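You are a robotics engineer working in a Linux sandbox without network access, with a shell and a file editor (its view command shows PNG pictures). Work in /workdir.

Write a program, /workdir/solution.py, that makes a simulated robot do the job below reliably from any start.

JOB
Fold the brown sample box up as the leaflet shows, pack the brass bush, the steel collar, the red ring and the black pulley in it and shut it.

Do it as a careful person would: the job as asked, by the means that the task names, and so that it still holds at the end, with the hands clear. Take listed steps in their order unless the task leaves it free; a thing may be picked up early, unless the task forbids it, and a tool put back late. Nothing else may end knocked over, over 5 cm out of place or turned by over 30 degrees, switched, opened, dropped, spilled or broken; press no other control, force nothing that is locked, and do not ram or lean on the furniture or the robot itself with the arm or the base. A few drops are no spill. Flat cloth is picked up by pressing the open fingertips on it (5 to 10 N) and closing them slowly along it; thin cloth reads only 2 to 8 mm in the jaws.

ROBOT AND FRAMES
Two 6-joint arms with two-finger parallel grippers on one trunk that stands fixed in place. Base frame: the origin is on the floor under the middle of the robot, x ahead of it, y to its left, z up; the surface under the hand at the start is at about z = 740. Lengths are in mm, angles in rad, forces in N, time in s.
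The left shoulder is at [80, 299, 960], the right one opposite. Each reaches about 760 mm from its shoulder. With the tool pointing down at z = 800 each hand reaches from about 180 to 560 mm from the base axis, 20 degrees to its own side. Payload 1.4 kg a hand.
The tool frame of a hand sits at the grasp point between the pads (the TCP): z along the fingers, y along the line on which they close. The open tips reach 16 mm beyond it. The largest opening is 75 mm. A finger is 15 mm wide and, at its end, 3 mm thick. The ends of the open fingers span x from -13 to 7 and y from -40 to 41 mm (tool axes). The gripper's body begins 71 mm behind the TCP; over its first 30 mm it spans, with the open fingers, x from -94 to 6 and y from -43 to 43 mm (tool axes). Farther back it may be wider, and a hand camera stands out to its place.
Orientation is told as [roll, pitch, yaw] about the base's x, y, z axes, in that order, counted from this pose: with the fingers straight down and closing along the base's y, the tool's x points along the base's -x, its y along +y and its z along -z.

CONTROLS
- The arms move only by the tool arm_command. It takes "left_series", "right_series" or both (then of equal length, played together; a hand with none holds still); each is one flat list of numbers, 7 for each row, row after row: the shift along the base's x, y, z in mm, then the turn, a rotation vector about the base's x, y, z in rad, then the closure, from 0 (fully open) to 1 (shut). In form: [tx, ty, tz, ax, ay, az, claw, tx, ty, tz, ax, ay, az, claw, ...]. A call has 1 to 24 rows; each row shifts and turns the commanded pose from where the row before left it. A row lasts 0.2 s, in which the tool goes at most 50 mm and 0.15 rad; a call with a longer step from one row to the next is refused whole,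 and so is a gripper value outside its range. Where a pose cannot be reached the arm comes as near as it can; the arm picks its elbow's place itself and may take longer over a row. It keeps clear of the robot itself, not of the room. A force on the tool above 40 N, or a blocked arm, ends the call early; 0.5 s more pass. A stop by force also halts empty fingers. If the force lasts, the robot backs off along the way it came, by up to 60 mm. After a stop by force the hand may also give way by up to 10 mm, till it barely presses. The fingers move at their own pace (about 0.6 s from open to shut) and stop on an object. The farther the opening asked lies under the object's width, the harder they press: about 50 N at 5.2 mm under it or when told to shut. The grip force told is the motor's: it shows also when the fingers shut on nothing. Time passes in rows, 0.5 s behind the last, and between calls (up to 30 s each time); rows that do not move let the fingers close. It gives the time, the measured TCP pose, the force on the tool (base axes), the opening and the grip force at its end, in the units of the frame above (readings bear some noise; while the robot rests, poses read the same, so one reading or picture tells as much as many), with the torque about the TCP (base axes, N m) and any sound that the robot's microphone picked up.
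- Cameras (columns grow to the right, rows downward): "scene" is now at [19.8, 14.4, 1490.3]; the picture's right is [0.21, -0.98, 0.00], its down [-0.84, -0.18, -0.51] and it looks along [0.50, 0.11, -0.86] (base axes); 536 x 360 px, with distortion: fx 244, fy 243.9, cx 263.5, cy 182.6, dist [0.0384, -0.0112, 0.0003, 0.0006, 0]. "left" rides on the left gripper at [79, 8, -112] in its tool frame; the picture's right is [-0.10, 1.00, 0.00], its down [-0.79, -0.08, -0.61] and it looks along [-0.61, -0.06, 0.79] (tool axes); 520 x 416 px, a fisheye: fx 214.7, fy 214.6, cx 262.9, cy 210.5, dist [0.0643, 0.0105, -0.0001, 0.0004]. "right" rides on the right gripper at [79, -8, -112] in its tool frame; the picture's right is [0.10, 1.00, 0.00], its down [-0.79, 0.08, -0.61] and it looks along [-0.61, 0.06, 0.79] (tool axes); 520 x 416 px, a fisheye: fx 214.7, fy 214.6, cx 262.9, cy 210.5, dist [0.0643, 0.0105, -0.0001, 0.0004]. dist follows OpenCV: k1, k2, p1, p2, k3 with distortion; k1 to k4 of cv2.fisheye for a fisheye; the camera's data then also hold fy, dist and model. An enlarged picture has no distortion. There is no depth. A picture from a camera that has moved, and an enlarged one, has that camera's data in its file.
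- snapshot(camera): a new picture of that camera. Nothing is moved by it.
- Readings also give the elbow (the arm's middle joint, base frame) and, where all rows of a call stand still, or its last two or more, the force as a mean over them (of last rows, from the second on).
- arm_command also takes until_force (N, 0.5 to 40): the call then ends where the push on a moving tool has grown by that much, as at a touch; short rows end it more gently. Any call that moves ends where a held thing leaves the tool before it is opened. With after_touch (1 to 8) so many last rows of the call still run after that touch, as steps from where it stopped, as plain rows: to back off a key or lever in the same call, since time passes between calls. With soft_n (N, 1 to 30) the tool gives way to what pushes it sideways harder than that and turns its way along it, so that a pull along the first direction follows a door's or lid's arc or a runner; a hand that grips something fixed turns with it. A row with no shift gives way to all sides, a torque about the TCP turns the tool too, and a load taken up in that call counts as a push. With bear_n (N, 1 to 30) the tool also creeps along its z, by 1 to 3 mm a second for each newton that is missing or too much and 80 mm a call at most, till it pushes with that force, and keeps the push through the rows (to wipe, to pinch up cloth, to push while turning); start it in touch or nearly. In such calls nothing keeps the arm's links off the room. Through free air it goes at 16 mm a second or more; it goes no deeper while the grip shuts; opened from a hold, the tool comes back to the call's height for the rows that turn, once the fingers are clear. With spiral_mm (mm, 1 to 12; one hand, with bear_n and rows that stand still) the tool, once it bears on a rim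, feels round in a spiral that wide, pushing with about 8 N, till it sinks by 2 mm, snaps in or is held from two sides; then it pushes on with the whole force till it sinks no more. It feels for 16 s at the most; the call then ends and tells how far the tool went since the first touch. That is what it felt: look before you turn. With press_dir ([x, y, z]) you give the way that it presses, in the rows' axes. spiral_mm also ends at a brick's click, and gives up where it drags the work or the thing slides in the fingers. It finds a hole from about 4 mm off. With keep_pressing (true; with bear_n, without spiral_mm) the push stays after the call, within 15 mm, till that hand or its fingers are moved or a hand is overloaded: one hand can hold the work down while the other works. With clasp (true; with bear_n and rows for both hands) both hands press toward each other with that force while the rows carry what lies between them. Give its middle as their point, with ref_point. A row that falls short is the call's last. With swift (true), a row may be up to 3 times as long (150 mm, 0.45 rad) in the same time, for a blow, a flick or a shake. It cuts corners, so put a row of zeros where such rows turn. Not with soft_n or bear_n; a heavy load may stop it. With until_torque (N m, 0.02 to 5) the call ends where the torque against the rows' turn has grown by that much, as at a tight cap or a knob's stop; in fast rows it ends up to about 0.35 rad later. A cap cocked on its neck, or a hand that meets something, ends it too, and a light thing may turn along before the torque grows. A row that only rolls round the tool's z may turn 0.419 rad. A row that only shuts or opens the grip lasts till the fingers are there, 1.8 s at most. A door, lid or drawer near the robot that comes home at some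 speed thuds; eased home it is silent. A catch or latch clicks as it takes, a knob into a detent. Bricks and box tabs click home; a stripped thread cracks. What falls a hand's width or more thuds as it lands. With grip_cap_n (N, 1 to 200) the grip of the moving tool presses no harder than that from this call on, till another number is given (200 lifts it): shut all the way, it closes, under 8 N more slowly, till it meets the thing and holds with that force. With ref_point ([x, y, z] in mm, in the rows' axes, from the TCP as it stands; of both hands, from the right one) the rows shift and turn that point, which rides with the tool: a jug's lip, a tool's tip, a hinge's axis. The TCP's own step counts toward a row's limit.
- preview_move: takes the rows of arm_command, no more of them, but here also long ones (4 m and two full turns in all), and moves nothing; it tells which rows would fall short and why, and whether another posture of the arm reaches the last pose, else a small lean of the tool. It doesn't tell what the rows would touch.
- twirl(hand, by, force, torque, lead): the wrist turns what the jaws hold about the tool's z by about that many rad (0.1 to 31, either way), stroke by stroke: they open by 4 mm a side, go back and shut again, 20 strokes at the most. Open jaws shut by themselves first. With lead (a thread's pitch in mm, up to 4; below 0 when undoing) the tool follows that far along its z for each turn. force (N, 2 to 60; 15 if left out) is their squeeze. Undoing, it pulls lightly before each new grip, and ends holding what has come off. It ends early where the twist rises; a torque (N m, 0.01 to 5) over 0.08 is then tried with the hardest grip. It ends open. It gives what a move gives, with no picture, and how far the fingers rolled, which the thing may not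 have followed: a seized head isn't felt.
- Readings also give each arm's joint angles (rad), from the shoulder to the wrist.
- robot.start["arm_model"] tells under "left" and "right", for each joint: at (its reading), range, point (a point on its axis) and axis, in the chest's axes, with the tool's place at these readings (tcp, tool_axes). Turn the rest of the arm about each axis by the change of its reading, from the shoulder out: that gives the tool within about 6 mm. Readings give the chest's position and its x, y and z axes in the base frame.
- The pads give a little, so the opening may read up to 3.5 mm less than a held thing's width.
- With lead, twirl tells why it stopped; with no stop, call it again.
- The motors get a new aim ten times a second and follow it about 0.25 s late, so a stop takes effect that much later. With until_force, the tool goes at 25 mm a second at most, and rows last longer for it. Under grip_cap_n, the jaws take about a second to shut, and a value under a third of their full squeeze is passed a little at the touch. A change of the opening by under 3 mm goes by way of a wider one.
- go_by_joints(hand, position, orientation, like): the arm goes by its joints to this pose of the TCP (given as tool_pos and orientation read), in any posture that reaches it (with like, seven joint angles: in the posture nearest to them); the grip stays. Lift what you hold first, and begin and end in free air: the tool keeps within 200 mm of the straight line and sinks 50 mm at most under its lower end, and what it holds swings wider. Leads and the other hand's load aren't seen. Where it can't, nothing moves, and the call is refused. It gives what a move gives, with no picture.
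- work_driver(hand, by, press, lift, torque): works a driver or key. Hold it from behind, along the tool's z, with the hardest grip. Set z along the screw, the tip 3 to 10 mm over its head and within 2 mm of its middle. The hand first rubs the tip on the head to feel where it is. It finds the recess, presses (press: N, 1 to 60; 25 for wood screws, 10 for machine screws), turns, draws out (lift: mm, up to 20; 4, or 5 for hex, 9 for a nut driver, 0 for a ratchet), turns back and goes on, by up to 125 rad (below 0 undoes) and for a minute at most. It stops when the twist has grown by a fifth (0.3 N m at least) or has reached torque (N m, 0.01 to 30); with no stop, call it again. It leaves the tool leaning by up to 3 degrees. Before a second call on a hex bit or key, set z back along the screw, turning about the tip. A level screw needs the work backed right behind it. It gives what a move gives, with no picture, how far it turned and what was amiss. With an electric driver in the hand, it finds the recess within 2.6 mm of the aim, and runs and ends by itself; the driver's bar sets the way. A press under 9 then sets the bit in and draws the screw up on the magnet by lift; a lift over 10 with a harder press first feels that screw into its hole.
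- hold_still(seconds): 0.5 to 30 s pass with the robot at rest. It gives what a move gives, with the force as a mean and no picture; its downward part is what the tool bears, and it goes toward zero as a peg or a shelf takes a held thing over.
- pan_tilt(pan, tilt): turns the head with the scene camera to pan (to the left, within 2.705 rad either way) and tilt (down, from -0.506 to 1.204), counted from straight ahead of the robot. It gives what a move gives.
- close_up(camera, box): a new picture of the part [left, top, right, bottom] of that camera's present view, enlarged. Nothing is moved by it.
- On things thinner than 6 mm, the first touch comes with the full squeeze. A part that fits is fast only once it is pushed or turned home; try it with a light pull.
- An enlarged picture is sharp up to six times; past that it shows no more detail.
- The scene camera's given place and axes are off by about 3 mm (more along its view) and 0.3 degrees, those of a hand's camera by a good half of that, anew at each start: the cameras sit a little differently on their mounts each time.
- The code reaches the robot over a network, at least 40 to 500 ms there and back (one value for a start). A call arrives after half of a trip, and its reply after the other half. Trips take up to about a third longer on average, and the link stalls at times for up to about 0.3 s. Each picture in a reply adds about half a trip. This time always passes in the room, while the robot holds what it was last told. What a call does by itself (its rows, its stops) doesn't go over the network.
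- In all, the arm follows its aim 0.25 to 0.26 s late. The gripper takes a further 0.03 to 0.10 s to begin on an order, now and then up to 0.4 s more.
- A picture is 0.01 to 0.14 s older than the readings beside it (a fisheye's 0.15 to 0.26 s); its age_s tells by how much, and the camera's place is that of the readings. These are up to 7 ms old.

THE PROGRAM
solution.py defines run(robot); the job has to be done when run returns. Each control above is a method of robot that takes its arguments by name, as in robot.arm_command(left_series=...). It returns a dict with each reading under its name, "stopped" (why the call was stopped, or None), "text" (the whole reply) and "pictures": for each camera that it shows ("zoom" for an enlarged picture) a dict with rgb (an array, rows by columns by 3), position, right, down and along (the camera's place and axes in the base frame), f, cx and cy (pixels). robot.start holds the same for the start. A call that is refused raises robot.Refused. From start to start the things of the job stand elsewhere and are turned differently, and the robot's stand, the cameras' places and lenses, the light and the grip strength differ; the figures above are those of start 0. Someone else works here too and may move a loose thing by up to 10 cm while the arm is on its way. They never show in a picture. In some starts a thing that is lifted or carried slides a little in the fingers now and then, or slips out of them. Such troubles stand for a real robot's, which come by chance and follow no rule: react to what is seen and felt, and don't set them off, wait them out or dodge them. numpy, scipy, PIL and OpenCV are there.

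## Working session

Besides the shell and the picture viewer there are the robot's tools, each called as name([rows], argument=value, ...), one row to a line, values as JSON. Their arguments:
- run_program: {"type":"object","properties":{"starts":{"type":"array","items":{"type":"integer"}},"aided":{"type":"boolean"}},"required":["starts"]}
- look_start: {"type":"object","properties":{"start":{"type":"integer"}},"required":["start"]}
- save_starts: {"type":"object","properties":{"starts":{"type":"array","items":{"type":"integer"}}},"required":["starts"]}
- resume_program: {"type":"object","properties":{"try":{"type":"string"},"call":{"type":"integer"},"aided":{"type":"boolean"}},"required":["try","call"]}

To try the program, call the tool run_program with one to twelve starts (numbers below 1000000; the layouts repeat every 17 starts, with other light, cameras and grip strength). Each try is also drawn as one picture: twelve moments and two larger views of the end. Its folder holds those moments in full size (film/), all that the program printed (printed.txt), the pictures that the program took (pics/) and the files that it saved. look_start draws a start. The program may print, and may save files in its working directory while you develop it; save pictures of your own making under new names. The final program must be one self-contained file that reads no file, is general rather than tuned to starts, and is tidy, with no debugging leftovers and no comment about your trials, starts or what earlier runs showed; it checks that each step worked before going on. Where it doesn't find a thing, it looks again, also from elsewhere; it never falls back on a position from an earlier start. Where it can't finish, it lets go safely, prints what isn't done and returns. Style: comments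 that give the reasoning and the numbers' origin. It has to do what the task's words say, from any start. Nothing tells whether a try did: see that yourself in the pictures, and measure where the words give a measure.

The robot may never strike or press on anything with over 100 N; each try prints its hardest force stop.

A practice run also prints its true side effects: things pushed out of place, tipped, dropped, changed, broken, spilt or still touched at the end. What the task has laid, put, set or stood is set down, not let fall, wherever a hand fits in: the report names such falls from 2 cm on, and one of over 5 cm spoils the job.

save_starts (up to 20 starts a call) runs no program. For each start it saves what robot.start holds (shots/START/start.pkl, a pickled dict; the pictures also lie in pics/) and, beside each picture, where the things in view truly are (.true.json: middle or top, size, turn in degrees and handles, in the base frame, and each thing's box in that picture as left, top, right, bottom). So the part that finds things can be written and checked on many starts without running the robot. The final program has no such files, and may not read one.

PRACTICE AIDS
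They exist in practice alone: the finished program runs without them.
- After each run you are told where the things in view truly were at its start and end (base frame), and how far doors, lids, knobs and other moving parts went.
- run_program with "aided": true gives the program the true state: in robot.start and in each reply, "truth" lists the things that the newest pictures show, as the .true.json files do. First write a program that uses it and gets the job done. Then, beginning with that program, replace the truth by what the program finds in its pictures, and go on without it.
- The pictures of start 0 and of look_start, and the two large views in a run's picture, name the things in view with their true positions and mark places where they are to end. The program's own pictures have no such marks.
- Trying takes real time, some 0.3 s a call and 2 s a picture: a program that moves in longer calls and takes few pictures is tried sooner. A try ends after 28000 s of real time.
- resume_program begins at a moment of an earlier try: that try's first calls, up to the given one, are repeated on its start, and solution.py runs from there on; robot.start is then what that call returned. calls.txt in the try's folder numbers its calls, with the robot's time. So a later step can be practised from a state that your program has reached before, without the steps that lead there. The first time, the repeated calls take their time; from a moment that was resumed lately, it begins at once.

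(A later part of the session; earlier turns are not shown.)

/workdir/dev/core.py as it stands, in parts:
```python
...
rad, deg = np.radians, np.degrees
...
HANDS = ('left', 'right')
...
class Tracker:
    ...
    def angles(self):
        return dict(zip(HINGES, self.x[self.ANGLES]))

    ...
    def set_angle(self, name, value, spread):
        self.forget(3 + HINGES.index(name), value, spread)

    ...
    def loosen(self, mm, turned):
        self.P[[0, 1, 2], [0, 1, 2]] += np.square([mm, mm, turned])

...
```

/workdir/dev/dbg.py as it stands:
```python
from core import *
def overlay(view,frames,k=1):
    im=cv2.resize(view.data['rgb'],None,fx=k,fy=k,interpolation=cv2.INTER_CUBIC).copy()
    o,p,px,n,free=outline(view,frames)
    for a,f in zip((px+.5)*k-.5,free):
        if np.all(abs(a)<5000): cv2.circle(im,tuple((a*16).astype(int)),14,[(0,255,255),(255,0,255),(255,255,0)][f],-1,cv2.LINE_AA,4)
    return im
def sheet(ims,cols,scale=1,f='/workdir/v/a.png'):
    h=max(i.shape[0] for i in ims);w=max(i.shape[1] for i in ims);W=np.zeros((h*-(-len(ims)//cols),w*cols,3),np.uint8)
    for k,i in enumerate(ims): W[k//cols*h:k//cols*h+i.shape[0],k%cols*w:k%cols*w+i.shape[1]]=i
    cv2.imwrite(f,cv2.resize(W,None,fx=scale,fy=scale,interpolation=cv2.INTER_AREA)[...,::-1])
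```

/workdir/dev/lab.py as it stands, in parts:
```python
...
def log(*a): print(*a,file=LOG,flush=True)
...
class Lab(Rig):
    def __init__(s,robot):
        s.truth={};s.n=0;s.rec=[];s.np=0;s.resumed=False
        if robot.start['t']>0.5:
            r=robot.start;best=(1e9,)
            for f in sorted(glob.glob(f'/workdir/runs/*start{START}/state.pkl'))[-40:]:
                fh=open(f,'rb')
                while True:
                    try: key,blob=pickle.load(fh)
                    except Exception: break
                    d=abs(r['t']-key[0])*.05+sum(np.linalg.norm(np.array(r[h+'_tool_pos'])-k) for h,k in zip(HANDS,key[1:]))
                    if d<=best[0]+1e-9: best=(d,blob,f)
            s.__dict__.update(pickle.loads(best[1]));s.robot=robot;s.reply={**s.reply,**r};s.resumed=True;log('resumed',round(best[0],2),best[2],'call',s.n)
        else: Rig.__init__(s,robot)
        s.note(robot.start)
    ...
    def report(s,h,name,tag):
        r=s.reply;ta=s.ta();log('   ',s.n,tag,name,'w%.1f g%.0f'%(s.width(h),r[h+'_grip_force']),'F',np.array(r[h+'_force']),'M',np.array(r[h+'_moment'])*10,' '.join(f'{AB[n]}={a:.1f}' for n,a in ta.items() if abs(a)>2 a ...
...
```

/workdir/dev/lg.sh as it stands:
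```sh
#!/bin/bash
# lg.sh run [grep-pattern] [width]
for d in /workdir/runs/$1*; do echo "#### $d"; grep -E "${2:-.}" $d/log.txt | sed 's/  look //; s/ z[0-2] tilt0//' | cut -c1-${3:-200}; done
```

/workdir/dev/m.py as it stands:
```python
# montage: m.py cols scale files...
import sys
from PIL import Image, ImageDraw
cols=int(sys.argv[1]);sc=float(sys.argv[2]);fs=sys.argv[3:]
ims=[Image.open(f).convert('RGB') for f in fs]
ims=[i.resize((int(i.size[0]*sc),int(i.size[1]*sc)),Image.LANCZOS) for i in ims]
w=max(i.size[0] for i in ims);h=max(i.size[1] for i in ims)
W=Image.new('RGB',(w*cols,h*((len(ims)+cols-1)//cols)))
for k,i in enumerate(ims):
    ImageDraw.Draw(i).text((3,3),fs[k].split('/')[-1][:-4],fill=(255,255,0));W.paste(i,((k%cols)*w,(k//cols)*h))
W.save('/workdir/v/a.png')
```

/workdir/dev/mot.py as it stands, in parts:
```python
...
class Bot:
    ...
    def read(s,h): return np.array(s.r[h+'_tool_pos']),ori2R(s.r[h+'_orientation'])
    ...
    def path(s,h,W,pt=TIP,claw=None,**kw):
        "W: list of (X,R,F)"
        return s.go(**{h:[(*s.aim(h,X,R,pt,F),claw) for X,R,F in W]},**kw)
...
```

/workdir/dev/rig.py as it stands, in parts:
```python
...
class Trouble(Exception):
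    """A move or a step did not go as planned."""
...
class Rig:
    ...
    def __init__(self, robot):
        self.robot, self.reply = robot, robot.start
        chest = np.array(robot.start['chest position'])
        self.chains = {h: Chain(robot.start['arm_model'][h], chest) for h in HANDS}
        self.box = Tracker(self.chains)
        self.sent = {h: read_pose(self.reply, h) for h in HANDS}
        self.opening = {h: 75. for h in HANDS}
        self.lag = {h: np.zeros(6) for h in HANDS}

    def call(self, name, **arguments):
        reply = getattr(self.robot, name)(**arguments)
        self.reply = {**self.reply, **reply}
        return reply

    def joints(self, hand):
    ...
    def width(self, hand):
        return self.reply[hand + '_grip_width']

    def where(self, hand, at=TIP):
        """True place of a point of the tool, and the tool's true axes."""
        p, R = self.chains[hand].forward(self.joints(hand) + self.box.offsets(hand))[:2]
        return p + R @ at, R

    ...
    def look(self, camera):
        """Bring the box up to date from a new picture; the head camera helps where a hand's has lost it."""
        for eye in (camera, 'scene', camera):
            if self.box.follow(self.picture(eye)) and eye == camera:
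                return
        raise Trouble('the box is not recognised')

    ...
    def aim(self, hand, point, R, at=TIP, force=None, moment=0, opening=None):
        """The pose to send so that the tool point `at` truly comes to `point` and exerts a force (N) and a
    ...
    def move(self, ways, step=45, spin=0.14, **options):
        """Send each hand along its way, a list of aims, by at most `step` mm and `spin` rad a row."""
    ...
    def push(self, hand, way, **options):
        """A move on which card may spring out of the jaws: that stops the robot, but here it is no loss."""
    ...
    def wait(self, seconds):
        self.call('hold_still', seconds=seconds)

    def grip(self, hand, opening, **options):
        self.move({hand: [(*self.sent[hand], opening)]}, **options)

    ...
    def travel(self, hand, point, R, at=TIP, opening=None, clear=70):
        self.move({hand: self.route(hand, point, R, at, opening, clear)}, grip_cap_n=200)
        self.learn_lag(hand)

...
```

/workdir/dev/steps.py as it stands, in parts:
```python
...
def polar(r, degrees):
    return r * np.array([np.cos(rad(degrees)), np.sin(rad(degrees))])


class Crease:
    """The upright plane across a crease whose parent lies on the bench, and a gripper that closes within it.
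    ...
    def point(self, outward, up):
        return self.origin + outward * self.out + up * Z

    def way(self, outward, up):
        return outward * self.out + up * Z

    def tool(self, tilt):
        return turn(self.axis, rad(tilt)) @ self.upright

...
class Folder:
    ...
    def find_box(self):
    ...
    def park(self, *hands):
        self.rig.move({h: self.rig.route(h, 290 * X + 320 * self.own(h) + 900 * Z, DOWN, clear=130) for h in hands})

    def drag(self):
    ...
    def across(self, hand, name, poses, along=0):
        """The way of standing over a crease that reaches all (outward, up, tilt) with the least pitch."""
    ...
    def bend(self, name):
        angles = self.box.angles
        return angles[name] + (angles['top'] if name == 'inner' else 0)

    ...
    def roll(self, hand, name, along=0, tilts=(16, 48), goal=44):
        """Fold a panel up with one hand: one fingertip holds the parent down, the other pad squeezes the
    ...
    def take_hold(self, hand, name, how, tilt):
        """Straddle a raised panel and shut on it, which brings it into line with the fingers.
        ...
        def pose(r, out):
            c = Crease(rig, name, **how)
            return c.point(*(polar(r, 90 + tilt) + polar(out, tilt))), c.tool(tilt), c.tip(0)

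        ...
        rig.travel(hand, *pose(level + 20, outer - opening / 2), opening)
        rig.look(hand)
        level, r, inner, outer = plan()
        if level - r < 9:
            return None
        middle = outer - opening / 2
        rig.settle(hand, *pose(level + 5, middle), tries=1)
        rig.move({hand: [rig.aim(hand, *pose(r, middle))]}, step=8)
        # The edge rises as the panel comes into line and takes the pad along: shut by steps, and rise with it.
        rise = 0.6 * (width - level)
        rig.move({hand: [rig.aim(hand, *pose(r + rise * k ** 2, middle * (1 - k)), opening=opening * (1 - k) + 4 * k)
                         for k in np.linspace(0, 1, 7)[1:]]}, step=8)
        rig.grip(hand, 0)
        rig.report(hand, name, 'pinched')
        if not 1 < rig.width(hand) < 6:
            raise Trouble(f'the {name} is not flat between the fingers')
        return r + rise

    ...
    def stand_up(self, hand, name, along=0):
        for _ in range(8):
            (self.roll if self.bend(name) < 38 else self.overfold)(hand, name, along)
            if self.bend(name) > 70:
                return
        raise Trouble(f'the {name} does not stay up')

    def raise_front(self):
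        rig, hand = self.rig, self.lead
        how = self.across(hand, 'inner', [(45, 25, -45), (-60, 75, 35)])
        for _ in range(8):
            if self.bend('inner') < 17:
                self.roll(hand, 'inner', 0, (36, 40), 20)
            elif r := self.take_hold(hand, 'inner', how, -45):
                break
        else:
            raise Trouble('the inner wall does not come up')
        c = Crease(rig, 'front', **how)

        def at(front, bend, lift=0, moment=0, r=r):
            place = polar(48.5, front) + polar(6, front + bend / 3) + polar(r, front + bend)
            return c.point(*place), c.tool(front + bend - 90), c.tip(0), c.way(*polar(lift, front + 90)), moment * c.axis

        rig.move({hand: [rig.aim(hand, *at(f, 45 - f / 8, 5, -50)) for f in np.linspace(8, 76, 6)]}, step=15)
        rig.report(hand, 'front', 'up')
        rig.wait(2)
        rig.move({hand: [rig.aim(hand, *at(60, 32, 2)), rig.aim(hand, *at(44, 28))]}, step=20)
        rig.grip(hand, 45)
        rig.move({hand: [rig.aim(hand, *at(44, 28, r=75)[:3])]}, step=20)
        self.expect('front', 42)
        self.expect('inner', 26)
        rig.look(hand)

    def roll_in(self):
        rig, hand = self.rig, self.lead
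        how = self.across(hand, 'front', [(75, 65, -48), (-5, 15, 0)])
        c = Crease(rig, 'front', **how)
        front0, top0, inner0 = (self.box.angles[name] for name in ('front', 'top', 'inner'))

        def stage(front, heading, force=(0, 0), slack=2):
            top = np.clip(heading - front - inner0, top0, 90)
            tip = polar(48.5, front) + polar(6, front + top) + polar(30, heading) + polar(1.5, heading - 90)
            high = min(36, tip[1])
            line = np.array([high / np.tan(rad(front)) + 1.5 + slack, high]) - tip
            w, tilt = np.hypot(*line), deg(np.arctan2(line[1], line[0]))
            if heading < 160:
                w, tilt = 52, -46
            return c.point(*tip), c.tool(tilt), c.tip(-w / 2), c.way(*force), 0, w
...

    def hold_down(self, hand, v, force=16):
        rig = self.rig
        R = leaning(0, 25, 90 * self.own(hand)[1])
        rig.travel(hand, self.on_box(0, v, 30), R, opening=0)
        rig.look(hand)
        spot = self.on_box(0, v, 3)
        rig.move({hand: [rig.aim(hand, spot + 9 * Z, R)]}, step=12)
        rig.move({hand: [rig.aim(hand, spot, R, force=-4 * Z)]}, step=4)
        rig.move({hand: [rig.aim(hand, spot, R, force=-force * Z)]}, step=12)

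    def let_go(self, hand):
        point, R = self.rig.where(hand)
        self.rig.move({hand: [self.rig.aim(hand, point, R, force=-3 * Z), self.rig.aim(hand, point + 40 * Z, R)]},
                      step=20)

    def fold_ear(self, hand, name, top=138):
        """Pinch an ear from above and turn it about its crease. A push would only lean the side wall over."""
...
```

```bash
cd /workdir; python3 - <<'E'
s=open('dev/steps.py').read()
a=s.index("    def raise_front(self):");b=s.index("    def hold_down(")
new='''    def raise_front(self):
        rig, hand = self.rig, self.lead
        how = self.across(hand, 'inner', [(45, 25, -45), (-60, 75, 35), (-35, 47, 45)])
        for _ in range(8):
            if self.bend('inner') < 17:
                self.roll(hand, 'inner', 0, (36, 40), 20)
            elif r := self.take_hold(hand, 'inner', how, -45):
                break
        else:
            raise Trouble('the inner wall does not come up')
        c = Crease(rig, 'front', **how)

        def at(front, top, inner, force=0, heading=0, r=r):
            place = polar(48.5, front) + polar(6, front + top) + polar(r, front + top + inner)
            return rig.aim(hand, c.point(*place), c.tool(front + top + inner - 90), c.tip(0),
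                           c.way(*polar(force, heading)), -55 * (force > 0) * c.axis)

        rig.move({hand: [at(f, 14, 31 - f / 8, 5, f + 90) for f in np.linspace(8, 76, 6)]}, step=15)
        rig.report(hand, 'front', 'up r%.0f' % r)
        rig.wait(2)
        rig.move({hand: [at(55, 20, 20, 2, 150)] + [at(28, top, 20, 11, 212) for top in (25, 40, 55, 70, 90)]},
                 step=8, spin=0.1)
        rig.report(hand, 'front', 'top')
        rig.wait(3)
        rig.move({hand: [at(34, 65, 20, 4, 215), at(40, 42, 20)]}, step=12)
        rig.grip(hand, 45)
        rig.move({hand: [at(40, 42, 20, r=75)]}, step=20)
        self.believe(front=(40, 10), top=(50, 10), inner=(12, 2))
        rig.look(hand)

    def believe(self, **angles):
        for name, (angle, spread) in angles.items():
            self.box.set_angle(name, angle, spread)
        self.box.loosen(5, 0.03)

    def roll_in(self):
        rig, hand = self.rig, self.lead
        how = self.across(hand, 'front', [(75, 70, -30), (10, 55, -30), (-3, 5, 0)])
        c = Crease(rig, 'front', **how)
        front, top, inner = (self.box.angles[name] for name in ('front', 'top', 'inner'))

        def on_wall(front, heading):
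            return polar(48.5, front) + polar(6, heading - inner) + polar(32, heading) + polar(1.5, heading - 90)

        def press(*way, tilt=-30, opening=62):
            """Lead the inner fingertip through (outward, up, outward force, upward force); tells its height."""
            tip = c.tip(-opening / 2)
            rig.push(hand, [rig.aim(hand, c.point(*p[:2]), c.tool(tilt), tip, c.way(*p[2:]), 0, opening) for p in way],
                     step=6, spin=0.08)
            rig.report(hand, 'front', '%s %s' % (np.round(way[-1]), ((rig.where(hand, tip)[0] - c.origin) @ np.c_[c.out, Z]).round()))
            return (rig.where(hand, tip)[0] - c.origin)[2]

        rig.travel(hand, c.point(*on_wall(front - 12, front - 12 + top + inner)), c.tool(-30), c.tip(-31), 62, 130)
        rig.look(hand)
        c = Crease(rig, 'front', **how)
        press((*on_wall(front, front + top + inner + 8), -1, -1), (*on_wall(60, 142), -2, -3), (*on_wall(74, 160), -2, -4))
        press((-34, 55, -2, -5))
        for load in (15, 18, 21, 24, 0):
            if not load:
                raise Trouble('the inner wall does not go down over the ears')
            press((-34, 52, 0, -load))
            press(*[(v, 48, 2, -load) for v in (-28, -21, -14)])
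            press((-14, 48, 0, -6), (-24, 48, -2, -6), (-35, 52, -2, -5))
            if press((-35, 52, 0, -10)) < 43:
                break
        for dip, slack in ((35, 14), (45, 6), (55, 2), (63, 1), (70, 0), (77, 0), (84, 0), (90, 0)):
            tip = np.array([-5, 49.5]) + polar(32, 180 + dip) + polar(1.5, 90 + dip)
            line = np.array([2 + slack, min(30, tip[1])]) - tip
            press((*tip, 0, -4), tilt=deg(np.arctan2(line[1], line[0])), opening=np.hypot(*line))
        rig.push(hand, [(*rig.sent[hand], 0)])
        rig.report(hand, 'front', 'shut')
        for _ in range(3):
            if self.seat_tabs(c):
                break
        else:
            raise Trouble('the tabs do not click into their slots')
        rig.push(hand, [rig.aim(hand, rig.where(hand)[0], c.tool(0), force=-2 * Z)], step=15)
        rig.push(hand, [(*rig.sent[hand], 30)], grip_cap_n=200)
        rig.push(hand, [rig.aim(hand, c.point(-3, 90), c.tool(0))], step=20)
        for name in ('front', 'side+', 'side-', 'front ear+', 'front ear-'):
            self.box.set_angle(name, 89.5, 1)
        self.believe(top=(80, 1), inner=(100, 1))
        rig.look(hand)

    def seat_tabs(self, c):
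        """Squeeze the foot of the double wall shut, then slide the pads down it under a lighter squeeze."""
        rig, hand = self.rig, self.lead
        middle = (rig.where(hand)[0] - c.origin) @ c.out
        rig.push(hand, [rig.aim(hand, rig.where(hand)[0], c.tool(0), opening=17)], grip_cap_n=200, step=8)
        rig.push(hand, [rig.aim(hand, c.point(middle, 11), c.tool(0))], step=5)
        rig.push(hand, [(*rig.sent[hand], 0)])
        rig.report(hand, 'front', 'low')
        place, clicks = rig.where(hand)[0], rig.clicks
        for force in (8, 20, 26, 31, 34):
            rig.push(hand, [rig.aim(hand, place, c.tool(0), force=-force * Z)], step=8, grip_cap_n=20)
            rig.wait(1)
            rig.report(hand, 'front', 'drag %d %.1f' % (force, (rig.where(hand)[0] - c.origin)[2]))
            if rig.clicks > clicks:
                return True

'''
s=s[:a]+new+s[b:]
open('dev/steps.py','w').write(s)
s=open('dev/rig.py').read()
s=s.replace("""        self.lag = {h: np.zeros(6) for h in HANDS}
""","""        self.lag = {h: np.zeros(6) for h in HANDS}
        self.clicks = 0
""")
s=s.replace("""        self.reply = {**self.reply, **reply}
""","""        self.reply = {**self.reply, **reply}
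        self.clicks += sum(line.count('click') for line in re.findall(r'heard:.*', reply['text']))
""")
open('dev/rig.py','w').write(s)
s=open('dev/lab.py').read()
s=s.replace("s.truth={};s.n=0;","s.clicks=0;s.truth={};s.n=0;")
open('dev/lab.py','w').write(s)
E
cat > solution.py <<'E'
import sys
sys.path.insert(0,'/workdir/dev')
from lab import *
from steps import *
@guarded
def run(g,j):
    j.find_box(); j.drag(); j.park(j.rear); g.look('scene')
    for k in (j.near,j.far): j.stand_up(j.lead,'side'+k,25)
    log('== sides',g.n)
    j.hold_down(j.rear,240)
    for n in ('front ear','back ear'):
        for k in (j.far,j.near): j.fold_ear(j.lead,n+k)
    log('== ears',g.n)
    j.raise_front(); log('== front',g.n)
    j.roll_in(); log('== latched',g.n)
    j.let_go(j.rear)
E
```

```text
(no output)
```

run_program(starts=[0,1,5,9], aided=true)

```text
start 0: the program ran to its end; ended at 93 s after 54 calls; force stops 0; side effects: sample box right side is still touched; picture: runs/057_start0/film.png
truly, at the start (base frame, mm): brown sample box middle [463.0, 143.0, 741.0], turned 170.0 degrees; brass bush middle [308.0, 502.0, 750.0], turned 49.0 degrees; brown sample box inside top [463.0, 141.0, 743.0], turned 170.0 degrees; steel collar middle [524.0, -161.0, 748.0], turned 71.0 degrees; red ring middle [423.0, -233.0, 749.0], turned 56.0 degrees; black pulley middle [324.0, 431.0, 749.0], turned 2.0 degrees; brown sample box right lid wing middle [325.0, -35.0, 741.0], turned to 0.0 degrees (shut 90.0, open 0.0); brown sample box right front ear middle [367.0, 264.0, 741.0], turned to -0.0 degrees (shut 90.0, open 0.0); brown sample box right back ear middle [332.0, 64.0, 741.0], turned to 0.0 degrees (shut 90.0, open 0.0); brown sample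 box right side middle [349.0, 163.0, 741.0], turned to 0.0 degrees (shut 90.0, open 0.0); brown sample box lid middle [429.0, -50.0, 741.0], turned to 0.0 degrees (shut 90.0, open 0.0); brown sample box lid flap middle [413.0, -140.0, 741.0], turned to 0.0 degrees (shut 90.0, open 0.0); brown sample box wall top middle [485.0, 269.0, 741.0], turned to -0.0 degrees (shut 90.0, open 0.0); brown sample box front wall middle [480.0, 242.0, 741.0], turned to -0.0 degrees (shut 90.0, open 0.0); brown sample box inner wall middle [490.0, 296.0, 741.0], turned to 0.0 degrees (shut 90.0, open 0.0); brown sample box back wall middle [446.0, 44.0, 741.0], turned to -0.0 degrees (shut 90.0, open 0.0)
truly, at the end (base frame, mm): brown sample box middle [417.0, 111.0, 742.0], turned 177.0 degrees; brown sample box inside top [417.0, 110.0, 743.0], turned 177.0 degrees; steel collar middle [525.0, -164.0, 748.0], turned 70.0 degrees; red ring middle [423.0, -233.0, 749.0], turned 56.0 degrees; black pulley middle [324.0, 431.0, 749.0], turned 2.0 degrees; brown sample box right side middle [323.0, 117.0, 766.0], turned to 83.8 degrees (shut 90.0, open 0.0); brown sample box right front ear middle [329.0, 219.0, 766.0], turned to 0.0 degrees (shut 90.0, open 0.0); brown sample box right back ear middle [317.0, 17.0, 766.0], turned to 0.0 degrees (shut 90.0, open 0.0); brown sample box front wall middle [423.0, 212.0, 742.0], turned to 0.2 degrees (shut 90.0, open 0.0); brown sample box wall top middle [425.0, 239.0, 742.0], turned to -0.2 degrees (shut 90.0, open 0.0); brown sample box back wall middle [411.0, 11.0, 742.0], turned to -0.0 degrees (shut 90.0, open 0.0); brown sample box inner wall middle [426.0, 266.0, 742.0], turned to 0.3 degrees (shut 90.0, open 0.0); brown sample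 box left side middle [532.0, 104.0, 742.0], turned to 0.2 degrees (shut 90.0, open 0.0); brown sample box right lid wing middle [300.0, -81.0, 742.0], turned to 0.2 degrees (shut 90.0, open 0.0); brown sample box left front ear middle [538.0, 207.0, 742.0], turned to 0.1 degrees (shut 90.0, open 0.0); brown sample box lid middle [405.0, -85.0, 742.0], turned to -0.0 degrees (shut 90.0, open 0.0)
truly, parts that move: brown sample box right lid wing turns from 90 (shut) to 0 (open) degrees: 0 at the start, 0 to 0.2 on the way, 0.2 at the end; brown sample box right front ear turns from 90 (shut) to 0 (open) degrees: -0 at the start, -0 to -0 on the way, 0 at the end; brown sample box right back ear turns from 90 (shut) to 0 (open) degrees: 0 at the start, 0 to 0 on the way, 0 at the end; brown sample box right side turns from 90 (shut) to 0 (open) degrees: 0 at the start, 0 to 86.6 on the way, 83.8 at the end; brown sample box lid turns from 90 (shut) to 0 (open) degrees: 0 at the start, 0 to 0.1 on the way, -0 at the end; brown sample box lid flap turns from 90 (shut) to 0 (open) degrees: 0 at the start, 0 to 0.2 on the way, 0.1 at the end; brown sample box wall top turns from 90 (shut) to 0 (open) degrees: -0 at the start, -0.2 to -0 on the way, -0.2 at the end; brown sample box front wall turns from 90 (shut) to 0 (open) degrees: -0 at the start, -0.1 to 0.2 on the way, 0.2 at the end

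start 1: the program ran to its end; ended at 86 s after 52 calls; force stops 0; side effects: sample box right side is still touched; picture: runs/057_start1/film.png
truly, at the start (base frame, mm): brown sample box middle [422.0, 85.0, 741.0], turned 154.0 degrees; brass bush middle [466.0, 335.0, 750.0], turned 19.0 degrees; brown sample box inside top [421.0, 84.0, 743.0], turned 154.0 degrees; steel collar middle [650.0, -270.0, 748.0], turned -135.0 degrees; red ring middle [504.0, -323.0, 749.0], turned 139.0 degrees; black pulley middle [615.0, 423.0, 749.0], turned 102.0 degrees; brown sample box lid middle [337.0, -92.0, 741.0], turned to -0.0 degrees (shut 90.0, open 0.0); brown sample box lid flap middle [298.0, -174.0, 741.0], turned to 0.0 degrees (shut 90.0, open 0.0); brown sample box right lid wing middle [241.0, -49.0, 741.0], turned to 0.0 degrees (shut 90.0, open 0.0); brown sample box back wall middle [378.0, -6.0, 741.0], turned to -0.0 degrees (shut 90.0, open 0.0); brown sample box left lid wing middle [431.0, -140.0, 741.0], turned to 0.0 degrees (shut 90.0, open 0.0); brown sample box right back ear middle [275.0, 45.0, 741.0], turned to 0.0 degrees (shut 90.0, open 0.0); brown sample box left back ear middle [483.0, -55.0, 741.0], turned to 0.0 degrees (shut 90.0, open 0.0); brown sample box right side middle [318.0, 135.0, 741.0], turned to 0.0 degrees (shut 90.0, open 0.0); brown sample box left side middle [526.0, 35.0, 741.0], turned to 0.0 degrees (shut 90.0, open 0.0); brown sample box front wall middle [466.0, 176.0, 741.0], turned to -0.0 degrees (shut 90.0, open 0.0)
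truly, at the end (base frame, mm): brown sample box middle [416.0, 104.0, 742.0], turned 177.0 degrees; brass bush middle [466.0, 335.0, 750.0], turned 19.0 degrees; brown sample box inside top [415.0, 102.0, 743.0], turned 177.0 degrees; steel collar middle [650.0, -270.0, 748.0], turned -135.0 degrees; red ring middle [504.0, -323.0, 749.0], turned 139.0 degrees; black pulley middle [615.0, 423.0, 749.0], turned 102.0 degrees; brown sample box right side middle [321.0, 110.0, 766.0], turned to 81.6 degrees (shut 90.0, open 0.0); brown sample box right front ear middle [327.0, 212.0, 766.0], turned to 0.0 degrees (shut 90.0, open 0.0); brown sample box front wall middle [421.0, 205.0, 742.0], turned to 0.1 degrees (shut 90.0, open 0.0); brown sample box right back ear middle [315.0, 10.0, 766.0], turned to 0.0 degrees (shut 90.0, open 0.0); brown sample box wall top middle [423.0, 232.0, 742.0], turned to -0.1 degrees (shut 90.0, open 0.0); brown sample box inner wall middle [425.0, 259.0, 742.0], turned to 0.1 degrees (shut 90.0, open 0.0); brown sample box back wall middle [410.0, 4.0, 742.0], turned to -0.0 degrees (shut 90.0, open 0.0); brown sample box left side middle [531.0, 97.0, 742.0], turned to 0.2 degrees (shut 90.0, open 0.0); brown sample box left front ear middle [537.0, 200.0, 742.0], turned to 0.0 degrees (shut 90.0, open 0.0); brown sample box right lid wing middle [299.0, -89.0, 742.0], turned to 0.5 degrees (shut 90.0, open 0.0)
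truly, parts that move: brown sample box lid turns from 90 (shut) to 0 (open) degrees: -0 at the start, -0 to -0 on the way, 0 at the end; brown sample box lid flap turns from 90 (shut) to 0 (open) degrees: 0 at the start, 0 to 0.1 on the way, 0.1 at the end; brown sample box right lid wing turns from 90 (shut) to 0 (open) degrees: 0 at the start, 0 to 0.5 on the way, 0.5 at the end; brown sample box back wall turns from 90 (shut) to 0 (open) degrees: -0 at the start, -0 to 0.1 on the way, -0 at the end; brown sample box left lid wing turns from 90 (shut) to 0 (open) degrees: 0 at the start, 0 to 0.3 on the way, 0.3 at the end; brown sample box right back ear turns from 90 (shut) to 0 (open) degrees: 0 at the start, 0 to 0 on the way, 0 at the end; brown sample box left back ear turns from 90 (shut) to 0 (open) degrees: 0 at the start, 0 to 0 on the way, 0 at the end; brown sample box right side turns from 90 (shut) to 0 (open) degrees: 0 at the start, 0 to 84.3 on the way, 81.6 at the end

start 5: the program ran to its end; ended at 97 s after 54 calls; force stops 0; side effects: sample box left side is still touched; picture: runs/057_start5/film.png
truly, at the start (base frame, mm): brown sample box middle [451.0, -155.0, 741.0], turned -14.0 degrees; brass bush middle [575.0, 259.0, 750.0], turned 77.0 degrees; brown sample box inside top [452.0, -153.0, 743.0], turned -14.0 degrees; steel collar middle [345.0, -394.0, 748.0], turned -113.0 degrees; red ring middle [648.0, -283.0, 749.0], turned -94.0 degrees; black pulley middle [490.0, 239.0, 749.0], turned 95.0 degrees; brown sample box left front ear middle [314.0, -227.0, 741.0], turned to -0.0 degrees (shut 90.0, open 0.0); brown sample box left side middle [339.0, -127.0, 741.0], turned to 0.0 degrees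 (shut 90.0, open 0.0); brown sample box left lid wing middle [397.0, 64.0, 741.0], turned to 0.0 degrees (shut 90.0, open 0.0); brown sample box front wall middle [427.0, -253.0, 741.0], turned to -0.0 degrees (shut 90.0, open 0.0); brown sample box wall top middle [420.0, -279.0, 741.0], turned to -0.0 degrees (shut 90.0, open 0.0); brown sample box left back ear middle [363.0, -30.0, 741.0], turned to 0.0 degrees (shut 90.0, open 0.0); brown sample box inner wall middle [414.0, -306.0, 741.0], turned to 0.0 degrees (shut 90.0, open 0.0); brown sample box lid middle [499.0, 35.0, 741.0], turned to 0.0 degrees (shut 90.0, open 0.0); brown sample box back wall middle [476.0, -57.0, 741.0], turned to -0.0 degrees (shut 90.0, open 0.0); brown sample box lid flap middle [521.0, 124.0, 741.0], turned to 0.0 degrees (shut 90.0, open 0.0)
truly, at the end (base frame, mm): brown sample box middle [402.0, -115.0, 742.0], turned -4.0 degrees; brass bush middle [575.0, 259.0, 750.0], turned 77.0 degrees; brown sample box inside top [402.0, -113.0, 743.0], turned -4.0 degrees; steel collar middle [345.0, -394.0, 748.0], turned -113.0 degrees; red ring middle [648.0, -283.0, 749.0], turned -94.0 degrees; black pulley middle [490.0, 239.0, 749.0], turned 95.0 degrees; brown sample box left side middle [307.0, -109.0, 766.0], turned to 81.5 degrees (shut 90.0, open 0.0); brown sample box left front ear middle [300.0, -211.0, 766.0], turned to 0.0 degrees (shut 90.0, open 0.0); brown sample box left back ear middle [313.0, -9.0, 766.0], turned to 0.0 degrees (shut 90.0, open 0.0); brown sample box front wall middle [395.0, -216.0, 742.0], turned to 0.1 degrees (shut 90.0, open 0.0); brown sample box wall top middle [394.0, -243.0, 742.0], turned to -0.2 degrees (shut 90.0, open 0.0);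 brown sample box back wall middle [408.0, -15.0, 742.0], turned to -0.0 degrees (shut 90.0, open 0.0); brown sample box inner wall middle [392.0, -270.0, 742.0], turned to 0.2 degrees (shut 90.0, open 0.0); brown sample box right side middle [517.0, -122.0, 742.0], turned to 0.2 degrees (shut 90.0, open 0.0); brown sample box left lid wing middle [309.0, 90.0, 742.0], turned to 0.2 degrees (shut 90.0, open 0.0); brown sample box right front ear middle [511.0, -225.0, 742.0], turned to 0.1 degrees (shut 90.0, open 0.0)
truly, parts that move: brown sample box left front ear turns from 90 (shut) to 0 (open) degrees: -0 at the start, -0 to -0 on the way, 0 at the end; brown sample box left side turns from 90 (shut) to 0 (open) degrees: 0 at the start, 0 to 83.1 on the way, 81.5 at the end; brown sample box left lid wing turns from 90 (shut) to 0 (open) degrees: 0 at the start, 0 to 0.2 on the way, 0.2 at the end; brown sample box front wall turns from 90 (shut) to 0 (open) degrees: -0 at the start, -0 to 0.1 on the way, 0.1 at the end; brown sample box wall top turns from 90 (shut) to 0 (open) degrees: -0 at the start, -0.2 to -0 on the way, -0.2 at the end; brown sample box left back ear turns from 90 (shut) to 0 (open) degrees: 0 at the start, 0 to 0 on the way, 0 at the end; brown sample box inner wall turns from 90 (shut) to 0 (open) degrees: 0 at the start, 0 to 0.3 on the way, 0.2 at the end; brown sample box lid turns from 90 (shut) to 0 (open) degrees: 0 at the start, -0.1 to 0 on the way, -0 at the end

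start 9: the program ran to its end; ended at 83 s after 51 calls; force stops 0; side effects: sample box right side is still touched; picture: runs/057_start9/film.png
truly, at the start (base frame, mm): brown sample box middle [445.0, 135.0, 741.0], turned 178.0 degrees; brass bush middle [498.0, 405.0, 750.0], turned -80.0 degrees; brown sample box inside top [445.0, 133.0, 743.0], turned 178.0 degrees; steel collar middle [605.0, -277.0, 748.0], turned -62.0 degrees; red ring middle [363.0, -305.0, 749.0], turned 108.0 degrees; black pulley middle [575.0, 349.0, 749.0], turned -104.0 degrees; brown sample box right lid wing middle [334.0, -62.0, 741.0], turned to 0.0 degrees (shut 90.0, open 0.0); brown sample box right back ear middle [327.0, 38.0, 741.0], turned to 0.0 degrees (shut 90.0, open 0.0); brown sample box lid middle [440.0, -61.0, 741.0], turned to 0.0 degrees (shut 90.0, open 0.0); brown sample box lid flap middle [437.0, -152.0, 741.0], turned to 0.0 degrees (shut 90.0, open 0.0); brown sample box back wall middle [442.0, 34.0, 741.0], turned to -0.0 degrees (shut 90.0, open 0.0); brown sample box right side middle [329.0, 138.0, 741.0], turned to 0.0 degrees (shut 90.0, open 0.0); brown sample box left lid wing middle [545.0, -67.0, 741.0], turned to 0.0 degrees (shut 90.0, open 0.0); brown sample box left back ear middle [558.0, 31.0, 741.0], turned to 0.0 degrees (shut 90.0, open 0.0); brown sample box inner wall middle [449.0, 290.0, 741.0], turned to 0.0 degrees (shut 90.0, open 0.0); brown sample box right front ear middle [332.0, 240.0, 741.0], turned to -0.0 degrees (shut 90.0, open 0.0)
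truly, at the end (base frame, mm): brown sample box middle [412.0, 109.0, 742.0], turned 179.0 degrees; brass bush middle [498.0, 405.0, 750.0], turned -80.0 degrees; brown sample box inside top [411.0, 107.0, 743.0], turned 179.0 degrees; steel collar middle [605.0, -277.0, 748.0], turned -62.0 degrees; red ring middle [363.0, -305.0, 749.0], turned 108.0 degrees; black pulley middle [575.0, 349.0, 749.0], turned -104.0 degrees; brown sample box right side middle [315.0, 111.0, 766.0], turned to 77.9 degrees (shut 90.0, open 0.0); brown sample box right front ear middle [317.0, 214.0, 766.0], turned to 0.0 degrees (shut 90.0, open 0.0); brown sample box front wall middle [414.0, 210.0, 742.0], turned to 0.1 degrees (shut 90.0, open 0.0); brown sample box right back ear middle [313.0, 11.0, 766.0], turned to 0.0 degrees (shut 90.0, open 0.0); brown sample box wall top middle [414.0, 237.0, 742.0], turned to -0.2 degrees (shut 90.0, open 0.0); brown sample box inner wall middle [415.0, 264.0, 742.0], turned to 0.1 degrees (shut 90.0, open 0.0); brown sample box back wall middle [409.0, 8.0, 742.0], turned to -0.1 degrees (shut 90.0, open 0.0); brown sample box left side middle [527.0, 106.0, 742.0], turned to 0.2 degrees (shut 90.0, open 0.0); brown sample box left front ear middle [529.0, 209.0, 742.0], turned to 0.1 degrees (shut 90.0, open 0.0); brown sample box right lid wing middle [302.0, -88.0, 743.0], turned to 0.2 degrees (shut 90.0, open 0.0)
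truly, parts that move: brown sample box right lid wing turns from 90 (shut) to 0 (open) degrees: 0 at the start, 0 to 0.2 on the way, 0.2 at the end; brown sample box right back ear turns from 90 (shut) to 0 (open) degrees: 0 at the start, 0 to 0 on the way, 0 at the end; brown sample box lid turns from 90 (shut) to 0 (open) degrees: 0 at the start, 0 to 0 on the way, 0 at the end; brown sample box lid flap turns from 90 (shut) to 0 (open) degrees: 0 at the start, 0 to 0.1 on the way, 0.1 at the end; brown sample box back wall turns from 90 (shut) to 0 (open) degrees: -0 at the start, -0.1 to 0.4 on the way, -0.1 at the end; brown sample box right side turns from 90 (shut) to 0 (open) degrees: 0 at the start, 0 to 81.5 on the way, 77.9 at the end; brown sample box left lid wing turns from 90 (shut) to 0 (open) degrees: 0 at the start, 0 to 0 on the way, 0 at the end; brown sample box left back ear turns from 90 (shut) to 0 (open) degrees: 0 at the start, 0 to 0 on the way, 0 at the end
```

```bash
cd /workdir; dev/lg.sh 057 '==|END|Trouble|Error|heard' 220
```

```text
#### /workdir/runs/057_start0
    raise Trouble(reply['stopped'] or 'a pose was out of reach')
rig.Trouble: stopped in row 6 (left hand): the held thing left the tool; the commanded pose is now the measured one
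END #54 t93 box 391,116,178 (true 417,111,177) s+=47(84)
#### /workdir/runs/057_start1
    raise Trouble(reply['stopped'] or 'a pose was out of reach')
rig.Trouble: stopped in row 6 (left hand): the held thing left the tool; the commanded pose is now the measured one
END #52 t86 box 398,113,176 (true 416,104,177) s+=46(82)
#### /workdir/runs/057_start5
    raise Trouble(reply['stopped'] or 'a pose was out of reach')
rig.Trouble: stopped in row 6 (right hand): the held thing left the tool; the commanded pose is now the measured one
END #54 t97 box 385,-116,357 (true 402,-115,356) s-=46(82)
#### /workdir/runs/057_start9
    raise Trouble(reply['stopped'] or 'a pose was out of reach')
rig.Trouble: stopped in row 6 (left hand): the held thing left the tool; the commanded pose is now the measured one
END #51 t83 box 396,118,179 (true 412,109,179) s+=45(78)
```

```bash
cd /workdir; dev/lg.sh 057 . 170 | head -64; cat dev/old_front.py | head -40
```

```text
#### /workdir/runs/057_start0
left 0.99 230 d0 #2 t8 box 457,147,171 (true 463,143,170) 
right 1.00 202 d0 #3 t8 box 456,146,171 (true 463,143,170) 
left 0.95 176 d0 #7 t15 box 394,115,177 (true 406,115,176) 
left 0.94 174 d0 #9 t17 box 394,115,177 (true 405,114,177) 
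left 0.94 172 d0 #11 t20 box 394,114,177 (true 405,114,177) 
scene 0.96 242 d0 #14 t25 box 398,117,177 (true 406,115,176) 
left 0.98 155 d0 #16 t29 box 393,118,177 (true 406,115,176) 
    22 shut side+ w64.9 g12 F [-2.4 -0.5 17.2] M [ 0.4 -3.9 -0.3] 
    24 held side+ w39.4 g0 F [ 1.6  0.8 16.5] M [ 0.5 -2.2  0.5] s+=8.1
left 0.99 167 d0 #28 t50 box 389,116,177 (true 405,115,176) s+=9(8)
left 0.96 147 d0 #30 t52 box 390,116,177 (true 405,115,176) s+=8(8)
    36 shut side+ w49.1 g6 F [ 0.2 -0.4 12.3] M [ 0.5 -2.3 -0.2] s+=8.1
    38 held side+ w42.9 g9 F [-2.4  0.9 10.6] M [ 0.1 -1.3 -0.7] s+=59.5
    42 shut side+ w39.8 g8 F [-2.6  0.1 15.4] M [ 0.8 -2.9 -0.2] s+=31.4
    44 held side+ w34.8 g8 F [-1.8  1.4 11. ] M [-0.3 -0.3 -0.4] s+=86.6
left 0.99 158 d0 #48 t85 box 390,115,178 (true 407,114,177) s+=47(47)
left 0.98 168 d0 #50 t87 box 391,116,178 (true 407,114,177) s+=47(47)
   > 53 stopped in row 6 (left hand): the held thing left the tool; the commanded pose is now the measured one
  File "/workdir/dev/steps.py", line 257, in stand_up
    (self.roll if self.bend(name) < 38 else self.overfold)(hand, name, along)
  File "/workdir/dev/steps.py", line 237, in overfold
    r = self.take_hold(hand, name, how, 0)
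  File "/workdir/dev/steps.py", line 226, in take_hold
    rig.move({hand: [rig.aim(hand, *pose(r + rise * k ** 2, middle * (1 - k)), opening=opening * (1 - k) + 4 * k)
                     for k in np.linspace(0, 1, 7)[1:]]}, step=8)
  File "/workdir/dev/rig.py", line 122, in move
    raise Trouble(reply['stopped'] or 'a pose was out of reach')
rig.Trouble: stopped in row 6 (left hand): the held thing left the tool; the commanded pose is now the measured one
END #54 t93 box 391,116,178 (true 417,111,177) s+=47(84)
#### /workdir/runs/057_start1
left 0.99 165 d0 #2 t8 box 420,84,154 (true 422,85,154) 
right 0.98 172 d0 #3 t8 box 420,85,154 (true 422,85,154) 
left 1.00 196 d0 #7 t15 box 393,111,176 (true 396,111,176) 
left 1.00 196 d0 #9 t17 box 393,111,176 (true 396,111,176) 
left 1.00 196 d0 #11 t19 box 393,111,176 (true 396,111,176) 
scene 0.97 212 d0 #14 t24 box 393,111,176 (true 396,111,176) 
left 0.99 151 d0 #16 t29 box 393,112,176 (true 396,111,176) 
    21 shut side+ w60.2 g21 F [-4.6 -0.6 21.9] M [-0.6 -6.4 -0.2] 
    23 held side+ w44.8 g13 F [-0.4  0.6 20.1] M [-0.3 -5.4 -0.5] s+=20.8
left 0.99 155 d0 #27 t44 box 397,112,176 (true 401,110,176) s+=7(7)
left 0.99 174 d0 #29 t46 box 398,112,176 (true 401,110,176) s+=7(7)
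    34 shut side+ w46.2 g13 F [-1.9  0.9 15.2] M [-0.1 -3.8 -0.1] s+=6.8
    36 held side+ w41.6 g11 F [-0.9 -0.4 13.2] M [-0.4 -1.6 -1.1] s+=59.0
    40 shut side+ w40.5 g12 F [-3.1  1.5 16.7] M [-0.6 -3.6  0. ] s+=28.9
    42 held side+ w35.4 g11 F [-0.2  0.9 14. ] M [-1.2 -1.1 -0.7] s+=84.3
left 0.99 169 d0 #46 t78 box 397,112,176 (true 400,110,176) s+=46(46)
left 1.00 157 d0 #48 t80 box 398,113,176 (true 400,110,176) s+=46(46)
   > 51 stopped in row 6 (left hand): the held thing left the tool; the commanded pose is now the measured one
  File "/workdir/dev/steps.py", line 257, in stand_up
    (self.roll if self.bend(name) < 38 else self.overfold)(hand, name, along)
  File "/workdir/dev/steps.py", line 237, in overfold
    r = self.take_hold(hand, name, how, 0)
  File "/workdir/dev/steps.py", line 226, in take_hold
    rig.move({hand: [rig.aim(hand, *pose(r + rise * k ** 2, middle * (1 - k)), opening=opening * (1 - k) + 4 * k)
                     for k in np.linspace(0, 1, 7)[1:]]}, step=8)
  File "/workdir/dev/rig.py", line 122, in move
    raise Trouble(reply['stopped'] or 'a pose was out of reach')
rig.Trouble: stopped in row 6 (left hand): the held thing left the tool; the commanded pose is now the measured one
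END #52 t86 box 398,113,176 (true 416,104,177) s+=46(82)
#### /workdir/runs/057_start5
right 0.99 218 d0 #2 t8 box 455,-153,346 (true 451,-155,346) 
left 1.00 205 d0 #3 t8 box 458,-154,345 (true 451,-155,346) 
right 0.98 172 d0 #7 t16 box 386,-115,357 (true 386,-120,357) 
    def raise_front(self):
        rig, hand = self.rig, self.lead
        how = self.across(hand, 'inner', [(45, 25, -35), (-75, 75, 48)])
        for _ in range(8):
            if self.bend('inner') < 17:
                self.roll(hand, 'inner', 0, (36, 40), 24)
            elif r := self.take_hold(hand, 'inner', how, -35):
                break
        else:
            raise Trouble('the inner wall does not come up')
        c = Crease(rig, 'front', **how)

        def at(front, bend, lift=0, moment=0, r=r):
            place = polar(48.5, front) + polar(6, front + bend / 8) + polar(r, front + bend)
            force = c.point(*(polar(lift, front + 90) - polar(4, front) * (front > 0) - [0, 4 * (front == 0)])) - c.origin
            return c.point(*place), c.tool(front + bend - 90), c.tip(0), force, moment * c.axis

        rig.move({hand: [rig.aim(hand, *at(0, b, 0, CREASE_MOMENT)) for b in np.linspace(55, 139, 6)]},
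                 step=15, spin=0.1)
        rig.wait(3)
        rig.report(hand, 'front', 'over')
        way = [at(0, 110, 0, 100), at(0, 80)] + [at(f, 80 - 0.3 * f, 6.5, -130) for f in np.linspace(10, 76, 5)]
        rig.move({hand: [rig.aim(hand, *pose) for pose in way]}, step=15)
        rig.report(hand, 'front', 'up')
        rig.wait(2)
        rig.move({hand: [rig.aim(hand, *at(60, 65, 2)), rig.aim(hand, *at(44, 74))]}, step=20)
        rig.grip(hand, 45)
        rig.move({hand: [rig.aim(hand, *at(44, 74, r=75)[:3])]}, step=20)
        self.expect('front', 42)
        self.expect('inner', 75)
        rig.look(hand)

    def roll_in(self):
        rig, hand = self.rig, self.lead
        how = self.across(hand, 'front', [(45, 55, -42), (-5, 15, 0)], 50)
        c = Crease(rig, 'front', **how)

        def behind(front, inward=0, off=0, w=72):
            place = polar(36, front) + polar(1.5 + off, front - 90)
            return c.point(*place), c.tool(-42), c.tip(w / 2), -inward * c.out, 0, w
```

```bash
cd /workdir; cat dev/t15.py; python3 dev/t15.py 057_start1 left | tail -8; tail -8 runs/057_start1/calls.txt | cut -c1-200; python3 dev/m.py 2 1 runs/057_start1/ov048.png $(ls runs/057_start1/film/* | tail -1)
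```

```text
import sys,pickle,numpy as np
sys.path.insert(0,'/workdir/dev')
from steps import *
f=open(f'/workdir/runs/{sys.argv[1]}/state.pkl','rb');h=sys.argv[2]
while True:
    try: key,blob=pickle.load(f)
    except Exception: break
    d=pickle.loads(blob);r=d['reply']
    print(d['n'],r['t'],r[h+'_tool_pos'],r[h+'_force'],r.get('stopped'))
45 78.2 [283.7, 142.6, 817.7] [-0.1, -0.4, -1.1] None
46 78.2 [283.7, 142.6, 817.7] [-0.1, -0.4, -1.1] None
47 80.1 [289.3, 146.4, 815.3] [1.4, -0.8, 0.5] None
48 80.1 [289.3, 146.4, 815.3] [1.4, -0.8, 0.5] None
49 81.4 [287.8, 147.6, 799.0] [0.8, -0.9, 0.1] None
50 82.8 [288.7, 147.5, 773.3] [-2.0, -0.9, 0.3] None
51 84.9 [318.1, 139.0, 788.8] [1.6, 0.3, 1.0] stopped in row 6 (left hand): the held thing left the tool; the commanded pose is now the measured one
52 85.8 [318.1, 139.0, 788.8] [0.7, -0.6, 0.1] None
45 78.2 s arm_command
46 78.3 s snapshot
47 80.1 s arm_command
48 80.2 s snapshot
49 81.4 s arm_command
50 82.8 s arm_command
51 84.9 s arm_command
52 85.8 s arm_command
```

View /workdir/v/a.png

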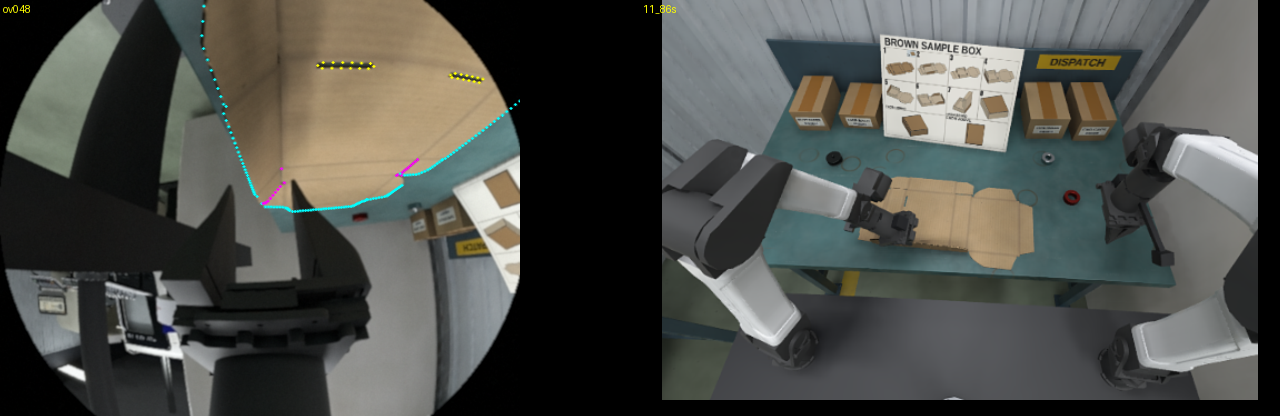

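```bash
cd /workdir; python3 - <<'E'
s=open('dev/steps.py').read()
old=s[s.index("        # The edge rises as the panel comes into line"):s.index("        rig.report(hand, name, 'pinched')\n        if not 1 <")]
new='''        # The edge rises as the panel comes into line and takes the pad along: shut gently, and rise with it.
        rise = 0.6 * (width - level)
        rig.push(hand, [rig.aim(hand, *pose(r + rise * k ** 2, middle * (1 - k)), opening=0)
                        for k in np.linspace(0, 1, 6)[1:]], step=8, grip_cap_n=22)
        rig.report(hand, name, 'caught')
        if rig.width(hand) < 12:
            rig.push(hand, [(*rig.sent[hand], 0)], grip_cap_n=200)
'''
s=s.replace(old,new)
open('dev/steps.py','w').write(s)
E
```

```text
(no output)
```

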